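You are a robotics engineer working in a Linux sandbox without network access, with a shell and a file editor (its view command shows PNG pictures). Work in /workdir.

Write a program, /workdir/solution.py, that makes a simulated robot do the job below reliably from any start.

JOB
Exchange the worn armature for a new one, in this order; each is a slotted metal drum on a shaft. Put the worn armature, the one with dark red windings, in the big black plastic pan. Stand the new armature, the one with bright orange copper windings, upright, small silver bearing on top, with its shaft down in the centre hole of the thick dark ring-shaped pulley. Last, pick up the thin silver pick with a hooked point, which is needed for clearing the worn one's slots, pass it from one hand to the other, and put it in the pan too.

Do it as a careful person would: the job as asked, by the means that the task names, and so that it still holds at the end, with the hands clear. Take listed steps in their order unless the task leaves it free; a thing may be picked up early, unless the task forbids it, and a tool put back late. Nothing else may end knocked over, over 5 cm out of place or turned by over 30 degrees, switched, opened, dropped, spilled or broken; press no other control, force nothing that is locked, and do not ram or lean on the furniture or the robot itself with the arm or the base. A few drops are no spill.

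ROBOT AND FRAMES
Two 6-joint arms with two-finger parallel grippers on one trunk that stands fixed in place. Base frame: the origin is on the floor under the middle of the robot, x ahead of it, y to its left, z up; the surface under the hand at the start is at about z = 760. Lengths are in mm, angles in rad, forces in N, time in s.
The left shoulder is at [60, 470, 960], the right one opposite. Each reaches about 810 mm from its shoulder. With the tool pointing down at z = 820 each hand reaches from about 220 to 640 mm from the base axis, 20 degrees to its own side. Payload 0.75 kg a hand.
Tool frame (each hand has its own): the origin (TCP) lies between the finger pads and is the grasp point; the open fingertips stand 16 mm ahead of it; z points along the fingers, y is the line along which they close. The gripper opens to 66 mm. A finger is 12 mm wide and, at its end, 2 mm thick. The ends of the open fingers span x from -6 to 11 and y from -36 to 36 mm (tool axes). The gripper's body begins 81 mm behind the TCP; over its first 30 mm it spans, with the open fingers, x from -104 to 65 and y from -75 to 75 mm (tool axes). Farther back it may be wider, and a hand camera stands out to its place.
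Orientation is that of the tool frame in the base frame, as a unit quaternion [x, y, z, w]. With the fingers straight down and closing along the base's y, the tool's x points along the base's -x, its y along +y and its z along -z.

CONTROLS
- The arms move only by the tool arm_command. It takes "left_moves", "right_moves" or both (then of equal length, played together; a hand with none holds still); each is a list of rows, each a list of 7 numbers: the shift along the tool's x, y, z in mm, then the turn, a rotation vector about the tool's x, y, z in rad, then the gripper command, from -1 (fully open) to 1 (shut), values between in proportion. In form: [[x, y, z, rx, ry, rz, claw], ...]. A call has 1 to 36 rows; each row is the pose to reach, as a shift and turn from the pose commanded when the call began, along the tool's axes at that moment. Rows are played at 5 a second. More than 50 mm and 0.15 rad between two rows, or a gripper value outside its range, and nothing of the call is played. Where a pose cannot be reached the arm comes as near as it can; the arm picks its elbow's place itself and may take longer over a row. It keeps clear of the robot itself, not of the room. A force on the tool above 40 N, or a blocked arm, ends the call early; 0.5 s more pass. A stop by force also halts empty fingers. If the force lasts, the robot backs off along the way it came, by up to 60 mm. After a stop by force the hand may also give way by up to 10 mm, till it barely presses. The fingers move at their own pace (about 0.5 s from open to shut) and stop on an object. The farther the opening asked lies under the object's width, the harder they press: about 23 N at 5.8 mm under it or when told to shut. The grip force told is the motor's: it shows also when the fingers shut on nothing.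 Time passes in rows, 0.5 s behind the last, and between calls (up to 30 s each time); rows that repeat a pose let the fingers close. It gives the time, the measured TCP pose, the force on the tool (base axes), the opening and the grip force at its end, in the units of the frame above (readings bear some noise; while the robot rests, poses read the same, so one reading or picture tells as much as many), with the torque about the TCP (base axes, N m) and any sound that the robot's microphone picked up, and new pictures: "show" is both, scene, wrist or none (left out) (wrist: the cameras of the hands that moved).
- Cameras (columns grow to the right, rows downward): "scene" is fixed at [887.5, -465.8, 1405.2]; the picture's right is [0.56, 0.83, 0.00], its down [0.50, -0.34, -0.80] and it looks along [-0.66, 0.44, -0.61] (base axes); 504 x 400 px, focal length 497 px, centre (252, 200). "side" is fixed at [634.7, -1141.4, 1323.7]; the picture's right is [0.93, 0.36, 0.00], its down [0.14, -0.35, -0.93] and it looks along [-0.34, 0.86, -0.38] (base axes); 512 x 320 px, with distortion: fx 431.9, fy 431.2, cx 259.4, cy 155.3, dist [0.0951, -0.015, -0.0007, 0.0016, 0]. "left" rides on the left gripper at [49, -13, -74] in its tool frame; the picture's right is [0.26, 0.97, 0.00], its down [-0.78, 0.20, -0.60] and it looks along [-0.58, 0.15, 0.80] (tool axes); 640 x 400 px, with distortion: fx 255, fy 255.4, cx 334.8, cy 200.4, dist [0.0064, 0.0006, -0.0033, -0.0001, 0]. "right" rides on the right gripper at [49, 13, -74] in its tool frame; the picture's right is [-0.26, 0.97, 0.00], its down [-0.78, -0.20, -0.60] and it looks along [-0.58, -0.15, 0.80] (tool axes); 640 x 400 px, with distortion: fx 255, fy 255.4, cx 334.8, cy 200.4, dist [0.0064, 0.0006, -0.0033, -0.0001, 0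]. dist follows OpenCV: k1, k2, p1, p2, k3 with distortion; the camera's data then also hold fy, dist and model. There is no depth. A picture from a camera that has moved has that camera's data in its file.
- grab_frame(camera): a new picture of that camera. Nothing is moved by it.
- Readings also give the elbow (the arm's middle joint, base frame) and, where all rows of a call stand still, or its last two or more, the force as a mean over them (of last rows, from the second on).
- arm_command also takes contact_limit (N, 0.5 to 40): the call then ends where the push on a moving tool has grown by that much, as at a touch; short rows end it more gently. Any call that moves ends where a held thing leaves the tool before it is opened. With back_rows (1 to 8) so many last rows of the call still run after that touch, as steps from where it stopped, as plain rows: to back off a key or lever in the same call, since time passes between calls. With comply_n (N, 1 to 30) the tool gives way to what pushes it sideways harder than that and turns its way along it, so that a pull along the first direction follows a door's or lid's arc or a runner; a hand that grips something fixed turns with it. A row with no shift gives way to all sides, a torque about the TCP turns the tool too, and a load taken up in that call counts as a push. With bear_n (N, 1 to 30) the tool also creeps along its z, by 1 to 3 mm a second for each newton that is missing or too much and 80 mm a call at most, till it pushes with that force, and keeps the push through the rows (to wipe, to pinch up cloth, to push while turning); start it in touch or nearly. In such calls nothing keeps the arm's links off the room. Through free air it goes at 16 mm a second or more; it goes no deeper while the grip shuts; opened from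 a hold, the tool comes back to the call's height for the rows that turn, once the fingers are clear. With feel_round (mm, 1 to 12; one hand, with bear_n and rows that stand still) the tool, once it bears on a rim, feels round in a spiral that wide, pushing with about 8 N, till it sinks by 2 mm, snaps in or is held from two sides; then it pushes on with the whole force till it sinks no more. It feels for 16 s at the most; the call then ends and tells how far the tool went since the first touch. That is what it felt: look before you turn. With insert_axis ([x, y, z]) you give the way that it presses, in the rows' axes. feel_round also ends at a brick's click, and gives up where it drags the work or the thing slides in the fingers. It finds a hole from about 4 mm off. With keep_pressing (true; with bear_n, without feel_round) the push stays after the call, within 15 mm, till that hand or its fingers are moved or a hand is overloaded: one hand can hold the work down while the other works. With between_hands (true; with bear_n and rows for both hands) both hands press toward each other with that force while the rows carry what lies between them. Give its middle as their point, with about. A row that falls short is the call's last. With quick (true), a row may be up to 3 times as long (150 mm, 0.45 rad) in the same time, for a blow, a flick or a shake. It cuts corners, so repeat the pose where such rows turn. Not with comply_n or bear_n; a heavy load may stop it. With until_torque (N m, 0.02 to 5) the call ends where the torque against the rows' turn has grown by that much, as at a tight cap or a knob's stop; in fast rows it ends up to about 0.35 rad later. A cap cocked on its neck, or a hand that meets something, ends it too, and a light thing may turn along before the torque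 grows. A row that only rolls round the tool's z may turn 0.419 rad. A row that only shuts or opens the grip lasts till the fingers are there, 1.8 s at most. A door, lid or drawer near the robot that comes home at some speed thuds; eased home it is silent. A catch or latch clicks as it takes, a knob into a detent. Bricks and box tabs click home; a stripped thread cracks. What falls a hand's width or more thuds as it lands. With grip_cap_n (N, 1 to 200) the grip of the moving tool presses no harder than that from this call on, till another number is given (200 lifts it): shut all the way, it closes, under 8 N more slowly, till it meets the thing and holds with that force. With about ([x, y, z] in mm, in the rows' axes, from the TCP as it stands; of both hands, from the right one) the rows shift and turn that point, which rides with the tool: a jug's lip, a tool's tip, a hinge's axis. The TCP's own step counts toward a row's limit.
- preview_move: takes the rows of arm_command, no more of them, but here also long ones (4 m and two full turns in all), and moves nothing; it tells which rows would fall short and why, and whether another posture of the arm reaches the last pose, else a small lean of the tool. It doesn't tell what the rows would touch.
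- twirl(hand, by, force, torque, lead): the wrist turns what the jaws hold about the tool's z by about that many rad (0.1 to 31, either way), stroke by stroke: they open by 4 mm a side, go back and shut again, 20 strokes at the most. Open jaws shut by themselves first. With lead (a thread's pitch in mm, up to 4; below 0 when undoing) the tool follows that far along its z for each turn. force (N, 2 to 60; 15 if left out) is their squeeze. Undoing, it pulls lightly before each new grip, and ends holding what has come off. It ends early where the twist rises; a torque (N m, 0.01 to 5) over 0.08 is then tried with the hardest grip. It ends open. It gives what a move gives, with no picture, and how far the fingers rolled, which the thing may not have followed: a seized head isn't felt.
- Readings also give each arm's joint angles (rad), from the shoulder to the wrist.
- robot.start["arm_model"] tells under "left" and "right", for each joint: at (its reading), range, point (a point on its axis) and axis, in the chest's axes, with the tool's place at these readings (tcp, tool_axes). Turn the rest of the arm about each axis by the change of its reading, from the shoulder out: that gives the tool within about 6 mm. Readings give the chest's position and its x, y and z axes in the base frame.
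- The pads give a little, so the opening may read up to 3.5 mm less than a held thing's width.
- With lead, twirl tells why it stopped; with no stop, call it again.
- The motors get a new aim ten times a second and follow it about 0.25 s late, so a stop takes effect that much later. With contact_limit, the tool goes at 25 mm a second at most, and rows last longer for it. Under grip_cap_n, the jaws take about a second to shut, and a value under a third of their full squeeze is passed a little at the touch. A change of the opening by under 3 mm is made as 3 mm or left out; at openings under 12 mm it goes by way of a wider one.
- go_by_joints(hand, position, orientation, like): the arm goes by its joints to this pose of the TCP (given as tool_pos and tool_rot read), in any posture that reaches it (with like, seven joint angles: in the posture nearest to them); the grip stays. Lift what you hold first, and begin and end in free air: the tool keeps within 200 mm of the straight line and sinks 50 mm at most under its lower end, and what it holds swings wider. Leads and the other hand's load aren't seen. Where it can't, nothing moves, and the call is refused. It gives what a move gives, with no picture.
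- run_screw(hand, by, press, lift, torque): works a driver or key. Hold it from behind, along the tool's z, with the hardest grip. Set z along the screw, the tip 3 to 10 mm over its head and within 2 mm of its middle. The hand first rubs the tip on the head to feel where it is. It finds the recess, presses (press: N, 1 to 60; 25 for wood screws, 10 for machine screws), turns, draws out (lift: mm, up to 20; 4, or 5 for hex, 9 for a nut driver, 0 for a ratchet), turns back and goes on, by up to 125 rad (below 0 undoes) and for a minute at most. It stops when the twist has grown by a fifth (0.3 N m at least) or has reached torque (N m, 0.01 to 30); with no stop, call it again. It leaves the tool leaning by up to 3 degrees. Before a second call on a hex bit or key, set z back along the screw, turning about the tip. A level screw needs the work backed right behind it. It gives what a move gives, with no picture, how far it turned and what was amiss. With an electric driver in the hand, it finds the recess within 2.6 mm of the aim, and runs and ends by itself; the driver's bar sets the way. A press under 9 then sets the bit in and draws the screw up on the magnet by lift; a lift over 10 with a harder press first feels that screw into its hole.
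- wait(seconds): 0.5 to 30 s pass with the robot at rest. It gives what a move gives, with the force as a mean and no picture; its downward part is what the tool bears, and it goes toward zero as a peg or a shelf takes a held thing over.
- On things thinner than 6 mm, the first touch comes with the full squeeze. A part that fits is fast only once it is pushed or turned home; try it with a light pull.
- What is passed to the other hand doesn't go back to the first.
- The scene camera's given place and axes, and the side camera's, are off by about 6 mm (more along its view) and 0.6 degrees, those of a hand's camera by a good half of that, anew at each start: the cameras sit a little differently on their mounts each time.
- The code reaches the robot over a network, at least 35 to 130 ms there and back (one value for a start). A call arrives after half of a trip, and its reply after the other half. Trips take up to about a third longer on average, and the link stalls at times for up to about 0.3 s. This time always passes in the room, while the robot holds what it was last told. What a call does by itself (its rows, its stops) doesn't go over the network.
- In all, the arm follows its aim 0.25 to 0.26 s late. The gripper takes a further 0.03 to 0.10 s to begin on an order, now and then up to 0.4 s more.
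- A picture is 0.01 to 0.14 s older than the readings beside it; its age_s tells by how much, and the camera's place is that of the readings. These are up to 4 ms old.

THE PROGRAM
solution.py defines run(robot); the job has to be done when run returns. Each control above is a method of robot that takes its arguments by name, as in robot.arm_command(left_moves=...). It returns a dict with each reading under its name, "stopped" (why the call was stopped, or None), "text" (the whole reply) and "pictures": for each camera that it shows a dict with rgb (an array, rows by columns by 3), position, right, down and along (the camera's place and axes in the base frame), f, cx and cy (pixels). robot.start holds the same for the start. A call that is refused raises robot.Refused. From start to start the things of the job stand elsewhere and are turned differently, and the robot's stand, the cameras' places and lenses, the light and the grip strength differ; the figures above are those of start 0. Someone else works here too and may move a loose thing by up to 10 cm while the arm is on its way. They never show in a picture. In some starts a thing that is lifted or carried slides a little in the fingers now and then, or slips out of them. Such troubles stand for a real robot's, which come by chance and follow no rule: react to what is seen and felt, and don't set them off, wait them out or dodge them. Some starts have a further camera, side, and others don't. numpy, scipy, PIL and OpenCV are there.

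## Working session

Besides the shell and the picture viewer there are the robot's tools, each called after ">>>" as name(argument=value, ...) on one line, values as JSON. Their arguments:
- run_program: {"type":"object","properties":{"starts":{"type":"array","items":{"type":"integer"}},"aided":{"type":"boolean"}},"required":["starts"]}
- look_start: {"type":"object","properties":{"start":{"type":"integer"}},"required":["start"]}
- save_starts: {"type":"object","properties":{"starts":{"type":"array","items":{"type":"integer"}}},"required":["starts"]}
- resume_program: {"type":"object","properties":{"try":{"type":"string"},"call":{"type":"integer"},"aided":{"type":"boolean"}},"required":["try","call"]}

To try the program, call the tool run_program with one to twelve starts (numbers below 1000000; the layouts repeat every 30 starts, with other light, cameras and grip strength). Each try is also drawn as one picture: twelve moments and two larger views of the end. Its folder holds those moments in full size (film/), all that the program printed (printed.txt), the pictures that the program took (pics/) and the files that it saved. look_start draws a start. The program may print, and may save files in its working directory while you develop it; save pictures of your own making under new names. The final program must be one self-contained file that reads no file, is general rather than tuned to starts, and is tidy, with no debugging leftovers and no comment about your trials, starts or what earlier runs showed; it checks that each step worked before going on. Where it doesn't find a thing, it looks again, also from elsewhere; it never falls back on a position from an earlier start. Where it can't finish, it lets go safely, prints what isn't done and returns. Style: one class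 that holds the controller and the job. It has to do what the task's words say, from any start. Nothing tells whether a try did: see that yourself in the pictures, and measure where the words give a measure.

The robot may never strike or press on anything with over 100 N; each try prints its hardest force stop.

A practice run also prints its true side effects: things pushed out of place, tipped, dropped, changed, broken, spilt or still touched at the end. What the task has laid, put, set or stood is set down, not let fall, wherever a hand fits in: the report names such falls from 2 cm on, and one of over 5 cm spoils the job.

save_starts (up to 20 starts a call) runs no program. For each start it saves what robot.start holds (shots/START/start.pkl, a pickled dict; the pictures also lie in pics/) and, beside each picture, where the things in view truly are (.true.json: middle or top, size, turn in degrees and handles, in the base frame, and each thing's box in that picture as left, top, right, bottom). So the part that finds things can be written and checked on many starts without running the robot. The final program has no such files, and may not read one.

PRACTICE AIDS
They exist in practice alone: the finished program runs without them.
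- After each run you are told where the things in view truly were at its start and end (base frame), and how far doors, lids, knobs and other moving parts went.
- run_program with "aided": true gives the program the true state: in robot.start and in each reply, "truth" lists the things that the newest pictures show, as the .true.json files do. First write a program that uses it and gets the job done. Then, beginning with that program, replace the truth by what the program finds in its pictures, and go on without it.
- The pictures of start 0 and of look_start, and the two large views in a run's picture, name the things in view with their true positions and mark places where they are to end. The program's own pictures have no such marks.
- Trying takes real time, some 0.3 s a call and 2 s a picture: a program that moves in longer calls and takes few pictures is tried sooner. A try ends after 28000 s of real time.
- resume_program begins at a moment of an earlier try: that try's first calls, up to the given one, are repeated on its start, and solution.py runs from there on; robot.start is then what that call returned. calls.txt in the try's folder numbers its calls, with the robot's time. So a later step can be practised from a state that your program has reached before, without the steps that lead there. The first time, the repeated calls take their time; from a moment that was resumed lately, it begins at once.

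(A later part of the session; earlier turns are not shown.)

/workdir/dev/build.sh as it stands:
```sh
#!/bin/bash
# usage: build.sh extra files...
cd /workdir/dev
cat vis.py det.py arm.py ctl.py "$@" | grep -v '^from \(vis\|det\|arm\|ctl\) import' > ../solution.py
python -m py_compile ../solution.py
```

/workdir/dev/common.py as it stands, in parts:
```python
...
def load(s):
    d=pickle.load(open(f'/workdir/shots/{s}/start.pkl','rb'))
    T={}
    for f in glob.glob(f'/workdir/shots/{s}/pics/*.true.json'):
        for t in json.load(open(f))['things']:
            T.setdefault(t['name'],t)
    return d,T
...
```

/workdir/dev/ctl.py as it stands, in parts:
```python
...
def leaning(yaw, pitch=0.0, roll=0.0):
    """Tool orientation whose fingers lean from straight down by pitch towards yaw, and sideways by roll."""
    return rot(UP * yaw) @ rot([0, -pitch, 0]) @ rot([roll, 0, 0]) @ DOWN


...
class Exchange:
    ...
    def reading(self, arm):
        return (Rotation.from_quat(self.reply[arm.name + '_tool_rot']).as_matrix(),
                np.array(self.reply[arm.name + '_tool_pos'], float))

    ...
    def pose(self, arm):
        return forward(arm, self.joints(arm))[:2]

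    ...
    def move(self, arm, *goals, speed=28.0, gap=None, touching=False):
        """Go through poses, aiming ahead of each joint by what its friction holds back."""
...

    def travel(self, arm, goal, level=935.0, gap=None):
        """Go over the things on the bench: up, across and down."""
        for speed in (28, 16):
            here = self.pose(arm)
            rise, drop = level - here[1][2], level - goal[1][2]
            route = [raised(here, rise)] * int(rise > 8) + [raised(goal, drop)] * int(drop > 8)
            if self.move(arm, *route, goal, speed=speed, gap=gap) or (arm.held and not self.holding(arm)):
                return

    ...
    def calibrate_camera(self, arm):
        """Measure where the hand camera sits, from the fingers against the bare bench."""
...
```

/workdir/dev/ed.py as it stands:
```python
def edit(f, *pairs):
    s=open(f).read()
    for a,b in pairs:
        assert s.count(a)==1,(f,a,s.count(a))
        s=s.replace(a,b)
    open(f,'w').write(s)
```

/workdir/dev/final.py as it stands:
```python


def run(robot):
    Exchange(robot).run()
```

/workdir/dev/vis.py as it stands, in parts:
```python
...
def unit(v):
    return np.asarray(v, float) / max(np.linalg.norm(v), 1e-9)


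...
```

>>> resume_program(try="038_start332", call=3)

```text
start 332: the program ran to its end; ended at 10 s after 0 calls; force stops 0; side effects: none; picture: runs/040_start332/film.png
truly, at the start (base frame, mm): armature middle [438.0, -172.0, 815.0], turned 28.0 degrees; drain pan middle [374.0, -364.0, 789.0], turned -12.0 degrees; new armature middle [337.0, 91.0, 815.0], turned 83.0 degrees; pulley bore top [470.0, -50.0, 763.0], turned -90.0 degrees; hook pick middle [331.0, -94.0, 764.0], turned -139.0 degrees; new armature bearing middle [337.0, 91.0, 859.0], turned to 0.0 degrees (shut 0.0, open 360.0); armature bearing middle [438.0, -172.0, 859.0], turned to -0.0 degrees (shut 0.0, open 360.0); slot wedge middle [422.0, -142.0, 814.0], turned 28.0 degrees; slot wedge middle [432.0, -138.0, 814.0], turned 28.0 degrees; slot wedge middle [413.0, -148.0, 814.0], turned 28.0 degrees; pulley middle [470.0, -50.0, 778.0], turned -90.0 degrees; pulley bearing middle [470.0, -50.0, 781.0], turned to -0.0 degrees (shut 0.0, open 360.0); slot wedge middle [407.0, -157.0, 814.0], turned 28.0 degrees; scorched slot wedge middle [404.0, -178.0, 829.0], turned 28.0 degrees; scorched slot wedge middle [423.0, -203.0, 829.0], turned 28.0 degrees; slot wedge middle [444.0, -206.0, 814.0], turned 28.0 degrees
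truly, at the end (base frame, mm): armature middle [438.0, -172.0, 815.0], turned 28.0 degrees; drain pan middle [374.0, -364.0, 789.0], turned -12.0 degrees; new armature middle [337.0, 91.0, 815.0], turned 83.0 degrees; pulley bore top [470.0, -50.0, 763.0], turned -90.0 degrees; hook pick middle [331.0, -94.0, 764.0], turned -139.0 degrees; armature bearing middle [438.0, -172.0, 859.0], turned to -0.0 degrees (shut 0.0, open 360.0); scorched slot wedge middle [423.0, -203.0, 829.0], turned 28.0 degrees; slot wedge middle [444.0, -206.0, 814.0], turned 28.0 degrees; scorched slot wedge middle [404.0, -178.0, 829.0], turned 28.0 degrees; compressor shaft middle [626.0, 104.0, 878.0], turned to -0.0 degrees (shut 0.0, open 360.0); slot wedge middle [407.0, -157.0, 814.0], turned 28.0 degrees; slot wedge middle [413.0, -148.0, 814.0], turned 28.0 degrees; slot wedge middle [422.0, -142.0, 814.0], turned 28.0 degrees; slot wedge middle [432.0, -138.0, 814.0], turned 28.0 degrees; compressor middle [630.0, 111.0, 820.0], turned -90.0 degrees; screwdriver middle [720.0, -301.0, 778.0], turned 17.0 degrees
truly, parts that move: new armature bearing turns from 0 (shut) to 360 (open) degrees: 0 at the start, 0 to 0 on the way, 0 at the end; armature bearing turns from 0 (shut) to 360 (open) degrees: -0 at the start, -0 to -0 on the way, -0 at the end; pulley bearing turns from 0 (shut) to 360 (open) degrees: -0 at the start, -0 to -0 on the way, -0 at the end; compressor shaft turns from 0 (shut) to 360 (open) degrees: -0 at the start, -0 to -0 on the way, -0 at the end
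t: 9.8
left_tool_pos: [583.7, 423.9, 981.8]
left_tool_rot: [-0.213, 0.973, 0.025, -0.09]
left_ft_force: [-11.7, 0.5, -5.9]
left_ft_torque: [0.1, 0.28, 0.05]
left_finger_gap: 66.0
left_grasp_force: 0.1
left_joint angles: [0.086, 1.093, 0.0, 0.019, 0.005, 2.217, 0.518]
left_elbow: [353.1, 445.0, 1045.0]
left hand out of reach, approached as far as the arm can: row 1 (row 1: joint 3, 5 at its end (1 is at the shoulder); short by 16.0 mm and 0.035 rad)
left joints allow a turn about the tool's z of: [0.0, 0.0]
stops so far: 1
```

>>> save_starts(starts=[332])

```text
shots/332: start.pkl, pics/000_scene.true.json, pics/000_right.true.json, pics/000_left.true.json, pics/000_side.true.json
```

```bash
cd /workdir/dev; python - <<'E'
from common import *
rows=[]
for f in glob.glob('/workdir/shots/*/start.pkl'):
    d=pickle.load(open(f,'rb'))
    for h in ('left','right'):
        q=d[h+'_joint angles']; rows.append((q[3],f.split('/')[-2],h,q,d[h+'_tool_pos']))
rows.sort(key=lambda r:r[0])
for r in rows[:14]: print(r)
print(len(rows), max(r[3][5] for r in rows))
E
```

```text
(0.169, '332', 'left', [1.007, 0.995, 0.0, 0.169, 0.0, 2.016, 1.007], [354.9, 3.3, 992.1])
(0.344, '35', 'left', [1.14, 0.881, 0.0, 0.344, 0.002, 1.93, 1.138], [288.8, -28.8, 1007.2])
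(0.421, '9', 'left', [1.002, 0.843, 0.0, 0.421, 0.0, 1.894, 1.0], [353.8, 9.5, 1006.2])
(0.6, '5', 'left', [1.129, 0.745, 0.0, 0.6, 0.002, 1.81, 1.126], [289.4, -15.3, 1007.3])
(0.625, '12', 'left', [1.093, 0.6, 0.0, 0.625, 0.0, 1.932, 1.091], [289.3, 28.0, 1076.1])
(0.703, '32', 'left', [0.984, 0.689, 0.0, 0.703, 0.0, 1.765, 0.981], [353.1, 29.7, 1006.7])
(0.707, '26', 'left', [1.121, 0.688, 0.0, 0.707, 0.0, 1.761, 1.119], [289.7, -6.1, 1006.9])
(0.764, '39', 'left', [1.084, 0.522, 0.0, 0.764, 0.0, 1.869, 1.082], [287.2, 40.1, 1075.3])
(0.775, '11', 'left', [0.977, 0.649, 0.0, 0.775, 0.0, 1.731, 0.976], [352.3, 36.2, 1007.2])
(0.848, '2', 'left', [0.969, 0.607, 0.0, 0.848, 0.0, 1.702, 0.969], [351.5, 45.4, 1007.3])
(0.906, '20', 'left', [0.963, 0.576, 0.0, 0.906, 0.0, 1.677, 0.96], [350.4, 52.5, 1006.6])
(0.927, '21', 'left', [0.962, 0.56, 0.0, 0.927, -0.002, 1.669, 0.958], [349.9, 55.4, 1007.9])
(1.019, '28', 'right', [0.939, 0.452, 0.0, 1.019, 0.0, 1.684, 0.935], [344.1, -82.5, 1033.9])
(1.03, '37', 'right', [0.932, 0.424, 0.0, 1.03, 0.0, 1.702, 0.929], [342.4, -90.5, 1044.0])
82 2.016
```

```bash
cd /workdir/dev; python - <<'E'
from ed import edit
edit('ctl.py',
('''    def travel(self, arm, goal, level=935.0, gap=None):
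        """Go over the things on the bench: up, across and down."""
        for speed in (28, 16):
            here = self.pose(arm)
''','''    def bend_elbow(self, arm):
        """Draw in an arm that is almost straight, since rows may bend its elbow the wrong way from there."""
        waist, _, _, elbow, *wrist = self.reply[arm.name + '_joint angles']
        if elbow < 0.5:
            R, p = self.reading(arm)
            p += unit((arm.shoulder - p) * [1, 1, 0]) * 80
            self.reply = self.robot.go_by_joints(hand=arm.name, position=p.tolist(), like=[waist, 0.4, 0, 1.2, *wrist],
                                                 orientation=self.reply[arm.name + '_tool_rot'])
            arm.aim, arm.unsure = self.reading(arm), 1.0

    def travel(self, arm, goal, level=935.0, gap=None):
        """Go over the things on the bench: up, across and down."""
        for speed in (28, 16):
            self.bend_elbow(arm)
            here = self.pose(arm)
'''))
E
awk 'length>120' ctl.py; cat > x_first.py <<'E'
def experiment(s):
    for arm in s.arms:
        print(arm.name,s.reply[arm.name+'_joint angles'],s.reply[arm.name+'_tool_pos'])
        s.bend_elbow(arm); print(' ->',s.reply[arm.name+'_joint angles'],s.reply[arm.name+'_tool_pos'],s.reply['t'],s.reply['text'].split('\n')[-1][:200])
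        s.calibrate_camera(arm); print(' ->',s.reply[arm.name+'_joint angles'],s.reply[arm.name+'_tool_pos'])
        for k in range(2):
            s.move(arm,(leaning(0),np.array([360-40*k,arm.side*(450+50*k),960+30*k]))); print('   ',s.reply[arm.name+'_tool_pos'])
        break
E
./build.sh job.py probe.py x_first.py
```

```text
(no output)
```

>>> run_program(starts=[332,35], aided=true)

```text
start 332: the program ran to its end; ended at 21 s after 8 calls; force stops 0; side effects: none; picture: runs/042_start332/film.png
truly, at the start (base frame, mm): armature middle [438.0, -172.0, 815.0], turned 28.0 degrees; drain pan middle [374.0, -364.0, 789.0], turned -12.0 degrees; new armature middle [337.0, 91.0, 815.0], turned 83.0 degrees; pulley bore top [470.0, -50.0, 763.0], turned -90.0 degrees; hook pick middle [331.0, -94.0, 764.0], turned -139.0 degrees; new armature bearing middle [337.0, 91.0, 859.0], turned to 0.0 degrees (shut 0.0, open 360.0); armature bearing middle [438.0, -172.0, 859.0], turned to -0.0 degrees (shut 0.0, open 360.0); slot wedge middle [422.0, -142.0, 814.0], turned 28.0 degrees; slot wedge middle [432.0, -138.0, 814.0], turned 28.0 degrees; slot wedge middle [413.0, -148.0, 814.0], turned 28.0 degrees; pulley middle [470.0, -50.0, 778.0], turned -90.0 degrees; pulley bearing middle [470.0, -50.0, 781.0], turned to -0.0 degrees (shut 0.0, open 360.0); slot wedge middle [407.0, -157.0, 814.0], turned 28.0 degrees; scorched slot wedge middle [404.0, -178.0, 829.0], turned 28.0 degrees; scorched slot wedge middle [423.0, -203.0, 829.0], turned 28.0 degrees; slot wedge middle [444.0, -206.0, 814.0], turned 28.0 degrees
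truly, at the end (base frame, mm): armature middle [438.0, -172.0, 815.0], turned 28.0 degrees; drain pan middle [374.0, -364.0, 789.0], turned -12.0 degrees; new armature middle [337.0, 91.0, 815.0], turned 83.0 degrees; pulley bore top [470.0, -50.0, 763.0], turned -90.0 degrees; hook pick middle [331.0, -94.0, 764.0], turned -139.0 degrees; armature bearing middle [438.0, -172.0, 859.0], turned to -0.0 degrees (shut 0.0, open 360.0); slot wedge middle [444.0, -206.0, 814.0], turned 28.0 degrees; screwdriver middle [720.0, -301.0, 778.0], turned 17.0 degrees; long nose pliers handle middle [732.0, -328.0, 770.0], turned to 0.0 degrees (shut 0.0, open 32.0); long nose pliers middle [745.0, -341.0, 770.0], turned 14.0 degrees; new armature bearing middle [337.0, 91.0, 859.0], turned to 0.0 degrees (shut 0.0, open 360.0); deep socket middle [692.0, -195.0, 773.0], turned -129.0 degrees; extension bar middle [664.0, -156.0, 770.0], turned -164.0 degrees; wire scrap middle [595.0, -116.0, 766.0], turned -82.0 degrees
truly, parts that move: new armature bearing turns from 0 (shut) to 360 (open) degrees: 0 at the start, 0 to 0 on the way, 0 at the end; armature bearing turns from 0 (shut) to 360 (open) degrees: -0 at the start, -0 to -0 on the way, -0 at the end; pulley bearing turns from 0 (shut) to 360 (open) degrees: -0 at the start, -0 to -0 on the way, -0 at the end; compressor shaft turns from 0 (shut) to 360 (open) degrees: -0 at the start, -0 to -0 on the way, -0 at the end; long nose pliers handle turns from 0 (shut) to 32 (open) degrees: 0 at the start, 0 to 0 on the way, 0 at the end
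left [1.007, 0.995, 0.0, 0.169, 0.0, 2.016, 1.007] [354.9, 3.3, 992.1]
 -> [1.007, 1.045, 0.0, 0.033, 0.0, 2.169, 1.007] [344.5, 19.6, 1001.9] 1.9 chest axes: [[1.0, 0.0, 0.0], [0.0, 1.0, 0.0], [0.0, 0.0, 1.0]]
 -> [-0.353, -0.262, 0.0, 2.164, 0.007, 1.227, 0.136] [310.0, 560.5, 967.7]
    [359.3, 453.1, 956.8]
    [320.0, 499.1, 988.7]

start 35: the program ran to its end; ended at 12 s after 5 calls; force stops 0; side effects: none; picture: runs/042_start35/film.png
truly, at the start (base frame, mm): armature middle [428.0, -242.0, 815.0], turned -179.0 degrees; drain pan middle [339.0, -415.0, 789.0], turned -153.0 degrees; new armature middle [414.0, 25.0, 815.0], turned -8.0 degrees; pulley bore top [420.0, -100.0, 763.0], turned -90.0 degrees; hook pick middle [291.0, -86.0, 764.0], turned 153.0 degrees; new armature bearing middle [414.0, 25.0, 859.0], turned to 0.0 degrees (shut 0.0, open 360.0); armature bearing middle [428.0, -242.0, 859.0], turned to -0.0 degrees (shut 0.0, open 360.0); slot wedge middle [429.0, -277.0, 814.0], turned -179.0 degrees; slot wedge middle [418.0, -275.0, 814.0], turned -179.0 degrees; scorched slot wedge middle [461.0, -252.0, 829.0], turned -179.0 degrees; slot wedge middle [408.0, -270.0, 814.0], turned -179.0 degrees; scorched slot wedge middle [455.0, -221.0, 829.0], turned -179.0 degrees; pulley middle [420.0, -100.0, 778.0], turned -90.0 degrees; pulley bearing middle [420.0, -100.0, 781.0], turned to -0.0 degrees (shut 0.0, open 360.0); slot wedge middle [395.0, -232.0, 814.0], turned -179.0 degrees; slot wedge middle [400.0, -222.0, 814.0], turned -179.0 degrees
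truly, at the end (base frame, mm): armature middle [428.0, -242.0, 815.0], turned -179.0 degrees; drain pan middle [339.0, -415.0, 789.0], turned -153.0 degrees; new armature middle [414.0, 25.0, 815.0], turned -8.0 degrees; pulley bore top [420.0, -100.0, 763.0], turned -90.0 degrees; hook pick middle [291.0, -86.0, 764.0], turned 153.0 degrees; armature bearing middle [428.0, -242.0, 859.0], turned to -0.0 degrees (shut 0.0, open 360.0); slot wedge middle [429.0, -277.0, 814.0], turned -179.0 degrees; slot wedge middle [418.0, -275.0, 814.0], turned -179.0 degrees; scorched slot wedge middle [461.0, -252.0, 829.0], turned -179.0 degrees; slot wedge middle [408.0, -270.0, 814.0], turned -179.0 degrees; scorched slot wedge middle [455.0, -221.0, 829.0], turned -179.0 degrees; screwdriver middle [670.0, -351.0, 778.0], turned 17.0 degrees; long nose pliers handle middle [682.0, -378.0, 770.0], turned to 0.0 degrees (shut 0.0, open 32.0); deep socket middle [642.0, -245.0, 773.0], turned -129.0 degrees; extension bar middle [614.0, -206.0, 770.0], turned -164.0 degrees; long nose pliers middle [695.0, -391.0, 770.0], turned 14.0 degrees
truly, parts that move: new armature bearing turns from 0 (shut) to 360 (open) degrees: 0 at the start, 0 to 0 on the way, 0 at the end; armature bearing turns from 0 (shut) to 360 (open) degrees: -0 at the start, -0 to -0 on the way, -0 at the end; pulley bearing turns from 0 (shut) to 360 (open) degrees: -0 at the start, -0 to -0 on the way, -0 at the end; long nose pliers handle turns from 0 (shut) to 32 (open) degrees: 0 at the start, 0 to 0 on the way, 0 at the end
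left [1.14, 0.881, 0.0, 0.344, 0.002, 1.93, 1.138] [288.8, -28.8, 1007.2]
 -> [1.14, 0.447, 0.0, 1.187, 0.002, 1.571, 1.136] [256.3, 42.7, 986.7] 1.8 chest axes: [[1.0, 0.0, 0.0], [0.0, 1.0, 0.0], [0.0, 0.0, 1.0]]
 -> [-0.377, -0.232, 0.0, 2.182, 0.052, 1.208, 0.098] [309.9, 558.5, 955.4]
    [359.4, 449.8, 957.8]
    [321.7, 500.1, 989.6]
```

```bash
cd /workdir/dev && ls && cat build.sh && wc -l vis.py det.py arm.py ctl.py job.py final.py && grep -n "bend_elbow" *.py
```

```text
arm.py
base.py
build.sh
col.py
common.py
ctl.py
dbg.py
det.py
dig.py
dig2.py
dig3.py
e4.py
ed.py
ends.py
exp1.py
exp2.py
exp3.py
final.py
fing.py
fing2.py
fing3.py
fing4.py
fr.py
job.py
kin.py
lifts.py
old1
old2
poses.py
probe.py
sh.py
strips.pkl
t1.py
t10.py
t11.py
t12.py
t13.py
t14.py
t15.py
t16.py
t17.py
t18.py
t19.py
t2.py
t20.py
t21.py
t22.py
t23.py
t24.py
t25.py
t26.py
t27.py
t28.py
t29.py
t3.py
t30.py
t31.py
t32.py
t33.py
t34.py
t35.py
t36.py
t37.py
t38.py
t39.py
t4.py
t40.py
t41.py
t42.py
t43.py
t44.py
t5.py
t6.py
t7.py
t8.py
t9.py
tidy1.py
v0.py
views.pkl
vis.py
x_draw.py
x_events.py
x_first.py
x_lift.py
x_lift2.py
x_lift_.py
x_prev.py
x_sync.py
x_topple.py
#!/bin/bash
# usage: build.sh extra files...
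cd /workdir/dev
cat vis.py det.py arm.py ctl.py "$@" | grep -v '^from \(vis\|det\|arm\|ctl\) import' > ../solution.py
python -m py_compile ../solution.py
  259 vis.py
  162 det.py
   54 arm.py
  550 ctl.py
  459 job.py
    4 final.py
 1488 total
ctl.py:242:    def bend_elbow(self, arm):
ctl.py:255:            self.bend_elbow(arm)
x_first.py:4:        s.bend_elbow(arm); print(' ->',s.reply[arm.name+'_joint angles'],s.reply[arm.name+'_tool_pos'],s.reply['t'],s.reply['text'].split('\n')[-1][:200])
```

```bash
cd /workdir/dev && cat arm.py
```

```text
from det import *


# The arms

DOWN = np.diag([-1.0, 1.0, -1.0])
SIDEWAYS = np.array([0.0, 1.0, 0.0])
JOINT_AXES = np.array([UP, SIDEWAYS, SIDEWAYS, UP, SIDEWAYS, UP])
JOINT_LOW = np.array([-2.9, -1.5, 0.45, -2.8, 0.3, -2.8])
JOINT_HIGH = np.array([2.9, 1.36, 2.7, 2.8, 2.05, 2.8])
JOINT_ERROR = np.radians([1.5, 0.7, 0.7, 3.0, 1.5, 3.0])
# What each joint stays behind its aim after moving back and forward, and the parts of it that grow with the lever.
LAG = np.array([[-1, 14, -8, -1, -4, -1], [1, 19, 5, 1, 3, 1]]) * 1e-3
OWN_SAG = np.array([[0, 8.4, 0, 0, 0, 0], [0, 2, 0, 0, 0, 0]]) * 1e-5
LOAD_SAG = np.array([[0, 2.8, 1.5, 3, 2, 0], [0, 1.2, 1, 3, 2, 0]]) * 1e-5


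def forward(arm, q):
    """Tool orientation and place for six joint angles, with each joint's axis and a point on it."""
    R, p, axes, points = np.eye(3), arm.shoulder, [], []
    for axis, angle, length in zip(JOINT_AXES, q, (0, arm.links[0], 0, arm.links[1], 0, arm.links[2])):
        axes.append(R @ axis)
        points.append(p)
        R = R @ rot(axis * angle)
        p = p + R[:, 2] * length
    return R, p, np.array(axes), np.array(points)


def inverse(arm, R, p, straightest=0.1, least_lift=-np.inf):
    """Joint angles for a tool pose, elbow up; out of reach, the arm is stretched towards it.

    Where the shoulder would have to go back beyond least_lift, the elbow alone gives the height.
    """
    upper, fore, hand = arm.links
    wrist = p - R[:, 2] * hand - arm.shoulder
    bend = np.arccos(np.clip((wrist @ wrist - upper ** 2 - fore ** 2) / (2 * upper * fore), -1, np.cos(straightest)))
    waist = np.arctan2(wrist[1], wrist[0])
    lift = np.arctan2(np.hypot(*wrist[:2]), wrist[2]) - np.arctan2(fore * np.sin(bend), upper + fore * np.cos(bend))
    if lift < least_lift:
        slope = np.arccos(np.clip((wrist[2] - upper * np.cos(least_lift)) / fore, -1, 1))
        lift, bend = least_lift, max(slope - least_lift, straightest)
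    W = (rot(UP * waist) @ rot(SIDEWAYS * (lift + bend))).T @ R
    return np.array([waist, lift, bend, np.arctan2(W[1, 2], W[0, 2]), np.arccos(np.clip(W[2, 2], -1, 1)),
                     np.arctan2(W[2, 1], -W[2, 0])])


def lever(arm, place):
    return np.linalg.norm((place - arm.shoulder)[:2])


def friction(arm, q):
    """The lags of the joints after moving back and after moving forward."""
    _, p, axes, points = forward(arm, q)
    return LAG + (OWN_SAG + LOAD_SAG * (arm.held in ARMATURES)) * np.cross(axes, p - points)[:, 2]
```

```bash
cd /workdir/dev && cat ctl.py
```

```text
from arm import *


# Poses and holds

ARMATURES = ('worn', 'new')
LABELS = {'worn': 'worn armature', 'new': 'new armature', 'pulley': 'pulley', 'pan': 'pan', 'pick': 'pick'}
PLATE_FRONT, PLATE_TOP = 181.0, 838.0  # The plate that carries the arms.
LIFT_REACH = 645.0  # Farther from its shoulder, an arm can hold and lower an armature but hardly raise it.
LOOSE, FIRM = 12, 200  # Limits of the grip force: an armature swings in the first and is held fast in the second.
BARE_STRIP = np.array([-205.0, 85.0])  # From the pulley to the bench's front edge and to the tools at its back.
PINCH = np.array([3.0, 0.0, 14.0])  # Between the fingertips, in the tool frame.
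# Upright cylinders (radius, bottom, top) that enclose a thing, and points on the gripper's body.
SOLIDS = {'worn': ((13, 0, 110), (38, 34, 80)), 'new': ((13, 0, 110), (38, 34, 73)), 'pulley': ((52, 0, 36),),
          'pick': ((62, -4, 4),)}
BODY = np.vstack([np.mgrid[-104:66:16.9, -75:76:15, -111:-80:30].reshape(3, -1).T,
                  np.mgrid[-60:61:30, -50:51:25, -231:-130:30].reshape(3, -1).T])
# The two places at which an armature can be pinched: a frame with z away from the drum, the width there, the opening
# to come in with, the length to the other end, the most that the fingers can slant across the axis, and the tilt at
# which it rests on that other end.
NECK = SimpleNamespace(frame=(np.eye(3), UP * 87), width=26, gap=44, length=87, slant=1.35, rest=LYING[0])
STUB = SimpleNamespace(frame=(rot(SIDEWAYS * np.pi), UP * 11), width=9, gap=30, length=99, slant=1.75,
                       rest=np.pi - LYING[2])
NECK_PITCHES = np.arange(-0.1, 0.85, 0.1)
SHAFT, HOLE = 25, 28  # Heights on the armature's axis and on the pulley's that meet when it stands in the hole.


def compose(a, b):
    return a[0] @ b[0], a[0] @ b[1] + a[1]


def invert(a):
    return a[0].T, -a[0].T @ a[1]


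def raised(pose, height):
    return pose[0], pose[1] + UP * height


def backed(pose, distance):
    return pose[0], pose[1] - pose[0][:, 2] * distance


def leaning(yaw, pitch=0.0, roll=0.0):
    """Tool orientation whose fingers lean from straight down by pitch towards yaw, and sideways by roll."""
    return rot(UP * yaw) @ rot([0, -pitch, 0]) @ rot([roll, 0, 0]) @ DOWN


def tilt_of(R):
    return np.arccos(np.clip(R[2, 2], -1, 1))


def pitch_of(axis):
    """How far the fingers lean against an axis, given in the tool frame, that points back at the hand."""
    return np.arctan2(-axis[0], -axis[2])


def cheapest(options):
    """The cheapest (cost, choice) pair; the choice is None if none is possible."""
    cost, choice = min(options, key=lambda option: option[0], default=(np.inf, None))
    return cost, choice if cost < np.inf else None


def pivoted(pose, angle):
    """A pose in the tool frame, turned about the line that joins the fingertips."""
    R = rot(SIDEWAYS * angle)
    return compose((R, PINCH - R @ PINCH), pose)


def displaced(a, b):
    """Whether two poses of a thing differ by more than a second look could explain."""
    return np.linalg.norm(a[1] - b[1]) > 18 or np.linalg.norm(rotvec(a[0].T @ b[0])) > 0.35


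def pinch(end, spin, pitch, depth=0.0):
    """Tool pose, in an armature's frame, that pinches one of its ends."""
    R = leaning(spin, pitch)
    return compose(end.frame, (R, R @ (UP * depth - PINCH)))


def squared(pose):
    """A round thing's pose in the hand, spun about its own axis so that its y is the closing line."""
    z = pose[0][:, 2]
    x = unit(np.cross(SIDEWAYS, z))
    return np.c_[x, np.cross(z, x), z], pose[1]


def laid(R, p):
    """A lying armature's pose, spun about its own axis so that its y is level."""
    return rot(UP * heading(R[:, 2])) @ rot(SIDEWAYS * tilt_of(R)), p


def outline(name, pose):
    """Points on the surface of a thing."""
    points = np.linspace([-63, 0, 0], [26, 0, 0], 8) if name == 'pick' else points_of(MODELS[name])[::4]
    return points @ pose[0].T + pose[1]


class Exchange:
    """Controller and job.

    things holds the pose in which each resting thing was seen last, marks its pose as the scene camera shows it.
    state holds the errors of both arms' joint readings and the places of the standing things, doubt their covariance.
    """

    def __init__(self, robot):
        self.robot, self.reply = robot, robot.start
        self.arms = self.left, self.right = self.new_arm('left', 0), self.new_arm('right', 6)
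        self.slots = {'worn': 12, 'new': 14, 'pulley': 16}
        self.state = np.zeros(18)
        self.doubt = np.diag(np.r_[JOINT_ERROR, JOINT_ERROR, np.full(6, 500.0)] ** 2)
        self.things, self.marks = {}, {}
        self.pulley_tried = self.passed = False
        self.front = self.back = None

    def new_arm(self, name, slot):
        model = self.reply['arm_model'][name]
        points = np.array([*model['point'], model['tcp']])[1::2]
        points = points @ self.reply['chest axes'] + self.reply['chest position']
        arm = SimpleNamespace(name=name, slot=slice(slot, slot + 6), shoulder=points[0], side=np.sign(points[0, 1]),
                              links=np.linalg.norm(np.diff(points, axis=0), axis=1), gap=66.0, unsure=0.5,
                              mount=None, held=None, end=None, grasp=None)
        arm.aim = self.reading(arm)
        return arm

    def other(self, arm):
        return self.left if arm is self.right else self.right

    # Readings

    def reading(self, arm):
        return (Rotation.from_quat(self.reply[arm.name + '_tool_rot']).as_matrix(),
                np.array(self.reply[arm.name + '_tool_pos'], float))

    def joints(self, arm):
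        return inverse(arm, *self.reading(arm)) + self.state[arm.slot]

    def pose(self, arm):
        return forward(arm, self.joints(arm))[:2]

    def opening(self, arm):
        return self.reply[arm.name + '_finger_gap']

    def holding(self, arm):
        """Whether the fingers still have their thing; if not, it is expected on the bench below."""
        if arm.held and self.opening(arm) < (1.5 if arm.held == 'pick' else 5):
            print(f'The {LABELS[arm.held]} slipped out of the fingers.')
            self.things[arm.held] = np.eye(3), np.r_[self.pose(arm)[1][:2], BENCH]
            arm.held = None
        return bool(arm.held)

    def overloaded(self, arm):
        return arm.held in ARMATURES and lever(arm, self.pose(arm)[1]) > LIFT_REACH

    # Motion

    def play(self, arm, steps, **options):
        """Send (pose, opening) steps as rows; False if the robot ended them early."""
        for first in range(0, len(steps), 36):
            rows, chunk = [], steps[first:first + 36]
            for pose, gap in chunk:
                R, p = compose(invert(arm.aim), pose)
                rows.append([*map(float, p), *map(float, rotvec(R)), float(1 - gap / 33)])
            self.reply = self.robot.arm_command(**{arm.name + '_moves': rows}, **options)
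            arm.aim, arm.gap = chunk[-1]
            if self.reply['stopped'] or 'out of reach' in self.reply['text']:
                for halted in self.arms:
                    halted.aim, halted.unsure = self.reading(halted), 1.0
                return False
        return True

    def follow(self, arm, postures, gap):
        """Aim at a series of joint postures, in rows that are short enough for the robot."""
        aims = [arm.aim]
        for q in postures:
            (R0, p0), (R, p) = aims[-1], forward(arm, q - self.state[arm.slot])[:2]
            turn = rotvec(R0.T @ R)
            parts = int(max(np.linalg.norm(p - p0) / 48, np.linalg.norm(turn) / 0.145)) + 1
            aims += [(R0 @ rot(turn * k / parts), p0 + (p - p0) * k / parts) for k in range(1, parts + 1)]
        return self.play(arm, [(aim, gap) for aim in aims[1:] + aims[-1:]])

    @staticmethod
    def path(arm, start, goal, shares):
        """Poses along a straight line, turned as the joints would turn them."""
        a, b = inverse(arm, *start), inverse(arm, *goal)
        return [(forward(arm, a + (b - a) * s)[0], start[1] + (goal[1] - start[1]) * s) for s in shares]

    def move(self, arm, *goals, speed=28.0, gap=None, touching=False):
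        """Go through poses, aiming ahead of each joint by what its friction holds back."""
        here, q, postures = self.pose(arm), self.joints(arm), []
        lag = inverse(arm, *arm.aim) + self.state[arm.slot] - q
        # An overloaded shoulder leaves small lifts to the elbow.
        spared = self.overloaded(arm) and all(inverse(arm, *goal)[1] > q[1] - 0.06 for goal in goals)
        for goal in goals:
            turn = np.abs(inverse(arm, *goal) - q).max()
            count = int(1.5 * max(np.linalg.norm(goal[1] - here[1]), 220 * turn) / speed) + 1
            for pose in self.path(arm, here, goal, 0.5 - 0.5 * np.cos(np.pi * np.arange(1, count + 1) / count)):
                change = inverse(arm, *pose, JOINT_LOW[2], q[1] if spared else -np.inf) - q
                back, ahead = friction(arm, q)
                lag = np.clip(lag, np.where(change > 3e-4, ahead, back - 0.015),
                              np.where(change < -3e-4, back, ahead + 0.015))
                q = q + change
                postures.append(q + lag)
            here = goal
        if not self.follow(arm, postures, arm.gap if gap is None else gap):
            return False
        if not touching and len(postures) > 2:
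            # The commanded pose is known only roughly, above all after a stop; a miss in free air shows its error.
            arm.aim = forward(arm, inverse(arm, *arm.aim) + arm.unsure * (self.joints(arm) - q))[:2]
            arm.unsure = max(0.7 * arm.unsure, 0.15)
        return True

    def settle(self, arm, goal, speed=14.0):
        """Go to a pose and correct until the readings agree with it."""
        for _ in range(4):
            if not self.move(arm, goal, speed=speed) or np.linalg.norm(self.pose(arm)[1] - goal[1]) < 2:
                return

    def ease(self, arm):
        """Stop pressing, without moving."""
        q = self.joints(arm)
        self.follow(arm, [q + friction(arm, q).mean(axis=0)], arm.gap)

    def grip(self, arm, *gaps):
        return self.play(arm, [(arm.aim, gap) for gap in gaps])

    def squeeze(self, arm, force):
        self.play(arm, [(arm.aim, 0)] * 3, grip_cap_n=force)

    def touch_down(self, arm, goal, give, gap=None):
        """Lower onto a surface that should stop the hand at goal, until the shoulder gives way by about this angle."""
        self.settle(arm, raised(goal, 8))
        press = give * lever(arm, goal[1])
        target = raised(goal, -press)
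        for _ in range(4):
            played = self.move(arm, target, speed=5, gap=gap, touching=True)
            short = self.pose(arm)[1][2] - target[1][2]
            if not played or short > 0.6 * press + 0.5:
                return
            target = raised(target, min(short, 0) - 0.8 * press)

    def bend_elbow(self, arm):
        """Draw in an arm that is almost straight, since rows may bend its elbow the wrong way from there."""
        waist, _, _, elbow, *wrist = self.reply[arm.name + '_joint angles']
        if elbow < 0.5:
            R, p = self.reading(arm)
            p += unit((arm.shoulder - p) * [1, 1, 0]) * 80
            self.reply = self.robot.go_by_joints(hand=arm.name, position=p.tolist(), like=[waist, 0.4, 0, 1.2, *wrist],
                                                 orientation=self.reply[arm.name + '_tool_rot'])
            arm.aim, arm.unsure = self.reading(arm), 1.0

    def travel(self, arm, goal, level=935.0, gap=None):
        """Go over the things on the bench: up, across and down."""
        for speed in (28, 16):
            self.bend_elbow(arm)
            here = self.pose(arm)
            rise, drop = level - here[1][2], level - goal[1][2]
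            route = [raised(here, rise)] * int(rise > 8) + [raised(goal, drop)] * int(drop > 8)
            if self.move(arm, *route, goal, speed=speed, gap=gap) or (arm.held and not self.holding(arm)):
                return

    def carry(self, arm, goal):
        """Take the held thing to a pose on the lowest level that clears what is in between; False if that fails."""
        for speed in (18, 12, 12):
            ends = self.pose(arm), goal
            lowest = [outline(arm.held, compose(pose, arm.grasp))[:, 2].min() - BENCH for pose in ends]
            for level in (40, 62, 85, 115, 145):
                start, end = (raised(pose, max(level - low, 0)) for pose, low in zip(ends, lowest))
                route = self.path(arm, start, end, np.linspace(0.1, 1, 10))
                if min(self.clearance(outline(arm.held, compose(pose, arm.grasp))) for pose in route) > 20:
                    break
            self.move(arm, start, end, goal, speed=speed)
            if not self.holding(arm) or np.linalg.norm(self.pose(arm)[1] - goal[1]) < 25:
                return bool(arm.held)
        return False

    def let_go(self, arm, gap):
        """Open the fingers gently and draw them straight back."""
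        if arm.held:
            self.things[arm.held], arm.held = compose(self.pose(arm), arm.grasp), None
        self.ease(arm)
        self.grip(arm, min(self.opening(arm) + 3, gap), gap, gap)
        self.move(arm, backed(self.pose(arm), 60), speed=16)

    def park(self, arm):
        _, y, z = self.pose(arm)[1]
        if arm.side * y < 410 or z < 940:
            self.travel(arm, (leaning(0), np.array([320, 450 * arm.side, 1000.0])))

    # Planning

    @staticmethod
    def strain(arm, pose):
        """A cost for the posture that reaches a pose; infinite if there is none."""
        q = inverse(arm, *pose)
        if (q < JOINT_LOW).any() or (q > JOINT_HIGH).any():
            return np.inf
        cramp = np.maximum(0.35 - np.minimum(q - JOINT_LOW, JOINT_HIGH - q), 0)
        stretch = max(1.05 - q[2], 0)
        return 0.05 * (q[3] ** 2 + 0.5 * q[5] ** 2) + 3 * cramp @ cramp + 60 * stretch ** 3

    def clearance(self, points, ignore=()):
        """The least distance from points to the things on the bench."""
        least = np.maximum(points[:, 0] - PLATE_FRONT, points[:, 2] - PLATE_TOP).min()
        for name, (R, p) in self.things.items():
            if name in ignore:
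                continue
            x, y, z = ((points - p) @ R).T
            if name == 'pan':
                outside = np.c_[np.abs(x) - 75, np.abs(y) - 45]
                wall = np.linalg.norm(np.maximum(outside, 0), axis=1) - 20 - np.clip(z, 0, 58) / 5
                least = min(least, np.maximum(np.abs(wall) - 4, z - 58).min())
            for radius, low, high in SOLIDS.get(name, ()):
                least = min(least, np.max([np.hypot(x, y) - radius, low - z, z - high], axis=0).min())
        return least

    def hand_cost(self, arm, pose, gap, ignore=()):
        """A cost for putting a hand at a pose, by its posture, the room around it and the tools behind the pulley."""
        cost = self.strain(arm, pose)
        if cost == np.inf:
            return cost
        R, p = pose
        body = BODY @ R.T + p
        jaws = np.vstack([np.linspace(part[:4], 1.6 * part[4:] - 0.6 * part[:4], 9).reshape(-1, 3)
                          for part, _ in fingers(gap)])
        behind = np.maximum(self.back - body[:, 0], body[:, 2] - BENCH - 120).min()
        room = min(self.clearance(body), self.clearance(jaws @ R.T + p, ignore) + 4, body[:, 2].min() - BENCH - 5)
        return cost + (np.inf if room < 3 else (max(22 - min(room, behind), 0) / 15) ** 2)

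    def middle(self, name):
        R, p = self.things[name]
        return p + R[:, 2] * {'pick': 0, 'pulley': 30}.get(name, 55)

    def in_pan(self, points, margin=0.0):
        R, p = self.things['pan']
        return bool((np.abs((points - p) @ R) < [105 + margin, 75 + margin, 64]).all())

    def bench_places(self):
        """Places on the bare part of the bench."""
        places = level_grid([self.front + 70, -360], [self.back - 95, 360], 40, BENCH).reshape(-1, 3)
        return [place for place in places if 'pan' not in self.things or not self.in_pan(place, 40)]

    # Seeing

    def calibrate_camera(self, arm):
        """Measure where the hand camera sits, from the fingers against the bare bench."""
        best = -1.0
        for x, y, yaw, pitch in ((310, 560, 0.5, 0), (300, 640, 0.9, 0), (280, 480, 1.2, -0.2), (380, 560, 0.5, 0.7)):
            self.travel(arm, (leaning(arm.side * yaw, pitch), np.array([x, arm.side * y, 960.0])), gap=66)
            cam, (R, p) = self.picture(arm.name), self.reading(arm)
            cam.R, cam.p = cam.R @ R, (cam.p - p) @ R
            found = mount_error(cam, self.opening(arm))
            if found.support > best:
                best, arm.mount = found.support, compose(invert((found.R, found.p)), (cam.R.T, cam.p))
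            if best > 0.88:
                return

    def picture(self, source):
        return camera(self.robot.grab_frame(camera=source)['pictures'][source])

    def own_view(self, arm):
        """A picture from a hand's camera, placed in its tool frame, with its fingers masked."""
        cam = self.picture(arm.name)
        cam.R, cam.p = arm.mount[0].T, arm.mount[1]
        blank(cam, fingers(self.opening(arm), (FINGER, FINGER_ROOT)), np.eye(3), np.zeros(3))
        return cam

    def view(self, arm):
        """A picture from a hand's camera, placed by the calibrated arm, with its fingers and load masked."""
        cam = self.own_view(arm)
        if arm.held in ARMATURES:
            blank(cam, MODELS[arm.held], *arm.grasp, 8)
        return self.placed(arm, cam)

    def placed(self, arm, cam):
        R, cam.p = compose(self.pose(arm), arm.mount)
        cam.R = R.T
        return cam

    def learn(self, arm, name, found):
        """Kalman step on the joint errors and the place of a thing that stands upright on the bench."""
        k, middle = self.slots[name], points_of(MODELS[name]).mean(axis=0)
        centre, (_, _, axes, points) = found.R @ middle + found.p, forward(arm, self.joints(arm))
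        H = np.zeros((5, len(self.state)))
        H[:3, arm.slot], H[3:, arm.slot], H[:2, k:k + 2] = np.cross(axes, centre - points).T, axes.T[:2], -np.eye(2)
        miss = np.r_[centre - [*self.state[k:k + 2], BENCH + middle[2]], np.cross(UP, found.R[:, 2])[:2]]
        sight = centre - compose(self.pose(arm), arm.mount)[1]
        noise = np.linalg.inv(found.info + np.diag([1e-3] * 3 + [10] * 3))[:5, :5]
        noise += np.diag([0.8] * 3 + [0.012] * 2) ** 2
        noise[:3, :3] += np.outer(sight, sight) * (0.012 ** 2) + np.eye(3) * (sight @ sight) * 0.003 ** 2
        self.doubt[arm.slot, arm.slot] += np.diag(JOINT_ERROR / 25) ** 2
        for shifted in (1.0, 100.0):
            self.doubt[k:k + 2, k:k + 2] += np.eye(2) * shifted ** 2
            spread = self.doubt @ H.T
            weight = np.linalg.inv(H @ spread + noise)
            if miss @ weight @ miss < 22:
                self.state -= spread @ weight @ miss
                self.doubt -= spread @ weight @ spread.T
                return True
        return False

    def on_support(self, name, place):
        """Whether an armature at this place may be standing on the pulley or in the pan."""
        over_pulley = 'pulley' in self.things and np.linalg.norm((place - self.things['pulley'][1])[:2]) < 60
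        return name in ARMATURES and (over_pulley or ('pan' in self.things and self.in_pan(place)))

    def credible(self, name, found, least):
        """Whether a fit is good enough to act on; the pulley has look-alikes among the tools behind it."""
        if found is None or (name == 'pulley' and self.back and found.p[0] > self.back + 30):
            return False
        return found.worth > least

    def spot(self, arm, name, cam=None):
        """Find a resting thing in a hand camera's picture and note where it is."""
        cam = cam or self.view(arm)
        if name == 'pick':
            return self.spot_pick(cam, 0.46)
        spread, found = (20, 20, 12, 0.1, 0.1, 0.15), None
        close = name in ARMATURES and name in self.things and np.linalg.norm(self.middle(name) - cam.p) < 215
        if name in self.things:
            found = refine(cam, name, [self.things[name]], 36, spread)
        if close:
            still = fit(cam, MODELS[name], *self.things[name], spread)
            still.worth = still.support + 0.2
            found = best_of(found, still)
        for floor in (BENCH, PULLEY_TOP) if name in ARMATURES else (BENCH,):
            if not close and (found is None or found.worth < 0.8):
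                found = best_of(found, find(cam, name, spread, floor))
        if not self.credible(name, found, 0.62):
            return False
        if name in ARMATURES and not close:
            found = right_way_round(cam, name, found, spread)
        upright = tilt_of(found.R) < 0.35
        if name in self.slots and upright and not self.on_support(name, found.p) and self.learn(arm, name, found):
            self.placed(arm, cam)
            self.things[name] = np.eye(3), np.r_[self.state[self.slots[name]:][:2], BENCH]
        elif name == 'pan':
            self.things[name] = rot(UP * heading(found.R[:, 0])), np.r_[found.p[:2], BENCH]
        elif upright or name == 'pulley':
            middle = points_of(MODELS[name]).mean(axis=0)
            self.things[name] = np.eye(3), found.p + found.R @ middle - middle
        else:
            self.things[name] = laid(found.R, found.p)
        return True

    def spot_pick(self, cam, needed):
        """Find the pick on the bare part of the bench and note where it is."""
        for name in MODELS.keys() & self.things.keys():
            blank(cam, MODELS[name], *self.things[name])
        low, high = (self.front + 10, -560), (self.back - 40, 560)
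        searches = [(needed, lambda: find_pick(cam, low, high))]
        if 'pick' in self.things:
            last = self.things['pick']
            searches.insert(0, (needed, lambda: find_pick(cam, *np.clip(last[1][:2] + [[-40], [40]], low, high))))
            if np.linalg.norm(last[1] - cam.p) < 200:
                searches = [(0.33, lambda: follow_pick(cam, last))]
        for least, search in searches:
            score, pose = search()
            if score > least and self.front < pose[1][0] < self.back - 30:
                self.things['pick'] = pose
                return True
        return False

    def overview(self, *names):
        """Rough places of things from the fixed cameras."""
        for name in names:
            self.things.pop(name, None)
        for source in ('scene', 'side'):
            missing = [name for name in names if name not in self.things]
            if missing and source in self.robot.start['pictures']:
                cam = self.picture(source)
                for name in missing:
                    if name == 'pick':
                        self.spot_pick(cam, 0.42)
                    elif self.credible(name, found := find(cam, name, FIXED_SPREAD), 0.68):
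                        self.things[name] = found.R, found.p
                        if source == 'scene':
                            self.marks[name] = found.R, found.p

    def shifted(self, name):
        """Whether the scene camera no longer shows a thing where it showed it last."""
        cam, mark, support = self.picture('scene'), self.marks.get(name), 0.0
        if mark:
            support = fit(cam, MODELS[name], *mark, (1, 1, 0.5, 0.002, 0.002, 0.01), (2, 1.5)).support
        if support > 0.5:
            return False
        found = find(cam, name, FIXED_SPREAD)
        if not self.credible(name, found, 0.68):
            return support < 0.35
        self.marks[name] = found.R, found.p
        moved = np.linalg.norm(found.p - (mark or self.things[name])[1]) > (8 if mark else 25)
        if moved:
            self.things[name] = self.marks[name]
        return moved

    def look_at(self, arm, place, distance, yaw=0.0):
        """Bring a place into the clear part of a hand camera's picture; with a load, that is off to one side."""
        loaded, turns, options = arm.held in ARMATURES, np.arange(-0.9, 1, 0.3), []
        if loaded:
            aims = [(turn ** 2, rot(UP * turn) @ self.pose(arm)[0], side) for turn in turns for side in (-0.72, 0.72)]
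        else:
            aims = [(pitch ** 2 + turn ** 2, leaning(0.6 * heading(place - arm.shoulder) + yaw + turn, pitch), 0)
                    for turn in turns for pitch in np.arange(-0.3, 0.95, 0.1)]
        for cost, R, side in aims:
            pose = R, place - R @ (arm.mount[1] + arm.mount[0] @ unit([side, -0.45, 1]) * distance)
            pose = raised(pose, max((950 if loaded else 925) - pose[1][2], 0))
            options.append((cost + self.strain(arm, pose), pose))
        _, pose = cheapest(options)
        if pose and loaded:
            self.carry(arm, pose)
        elif pose:
            self.travel(arm, pose, gap=None if arm.held else 60)
        return self.view(arm)

    def look_again(self, arm, name, yaw=0.0):
        """The picture in which a thing was found near where it was, or None."""
        if name in self.things:
            cam = self.look_at(arm, self.middle(name), {'pan': 350, 'pick': 235}.get(name, 250), yaw)
            if self.spot(arm, name, cam):
                return cam
        return None

    def locate(self, arm, name):
        """Look at a thing where it was, else where the fixed cameras see it, else all along the bench."""
        self.park(self.other(arm))
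        if cam := self.look_again(arm, name):
            return cam
        last = self.things.get(name)
        self.overview(name)
        if last:
            self.things.setdefault(name, last)
        if cam := self.look_again(arm, name, 0.6) or self.look_again(arm, name, -0.6):
            return cam
        self.things.pop(name, None)
        for x, y in ((330, 150), (330, -50), (360, -220), (450, 0), (450, 200), (360, 380), (340, 560)):
            cam = self.look_at(arm, np.array([x, y * arm.side, BENCH + 20]), 340)
            if self.spot(arm, name, cam):
                return self.look_again(arm, name) or cam
        raise RuntimeError(f'the {LABELS[name]} was not found')

    def survey(self, arm, name):
        """Look at the pulley and an armature from two sides, which also calibrates the arm."""
        self.park(self.other(arm))
        for yaw in (-0.6, 0.6):
            seen = [thing for thing in ('pulley', name) if thing in self.things]
            if seen:
                cam = self.look_at(arm, np.mean([self.middle(thing) for thing in seen], axis=0), 300, yaw)
                for thing in ('pulley', name):
                    self.spot(arm, thing, cam)
        self.locate(arm, 'pulley')
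```

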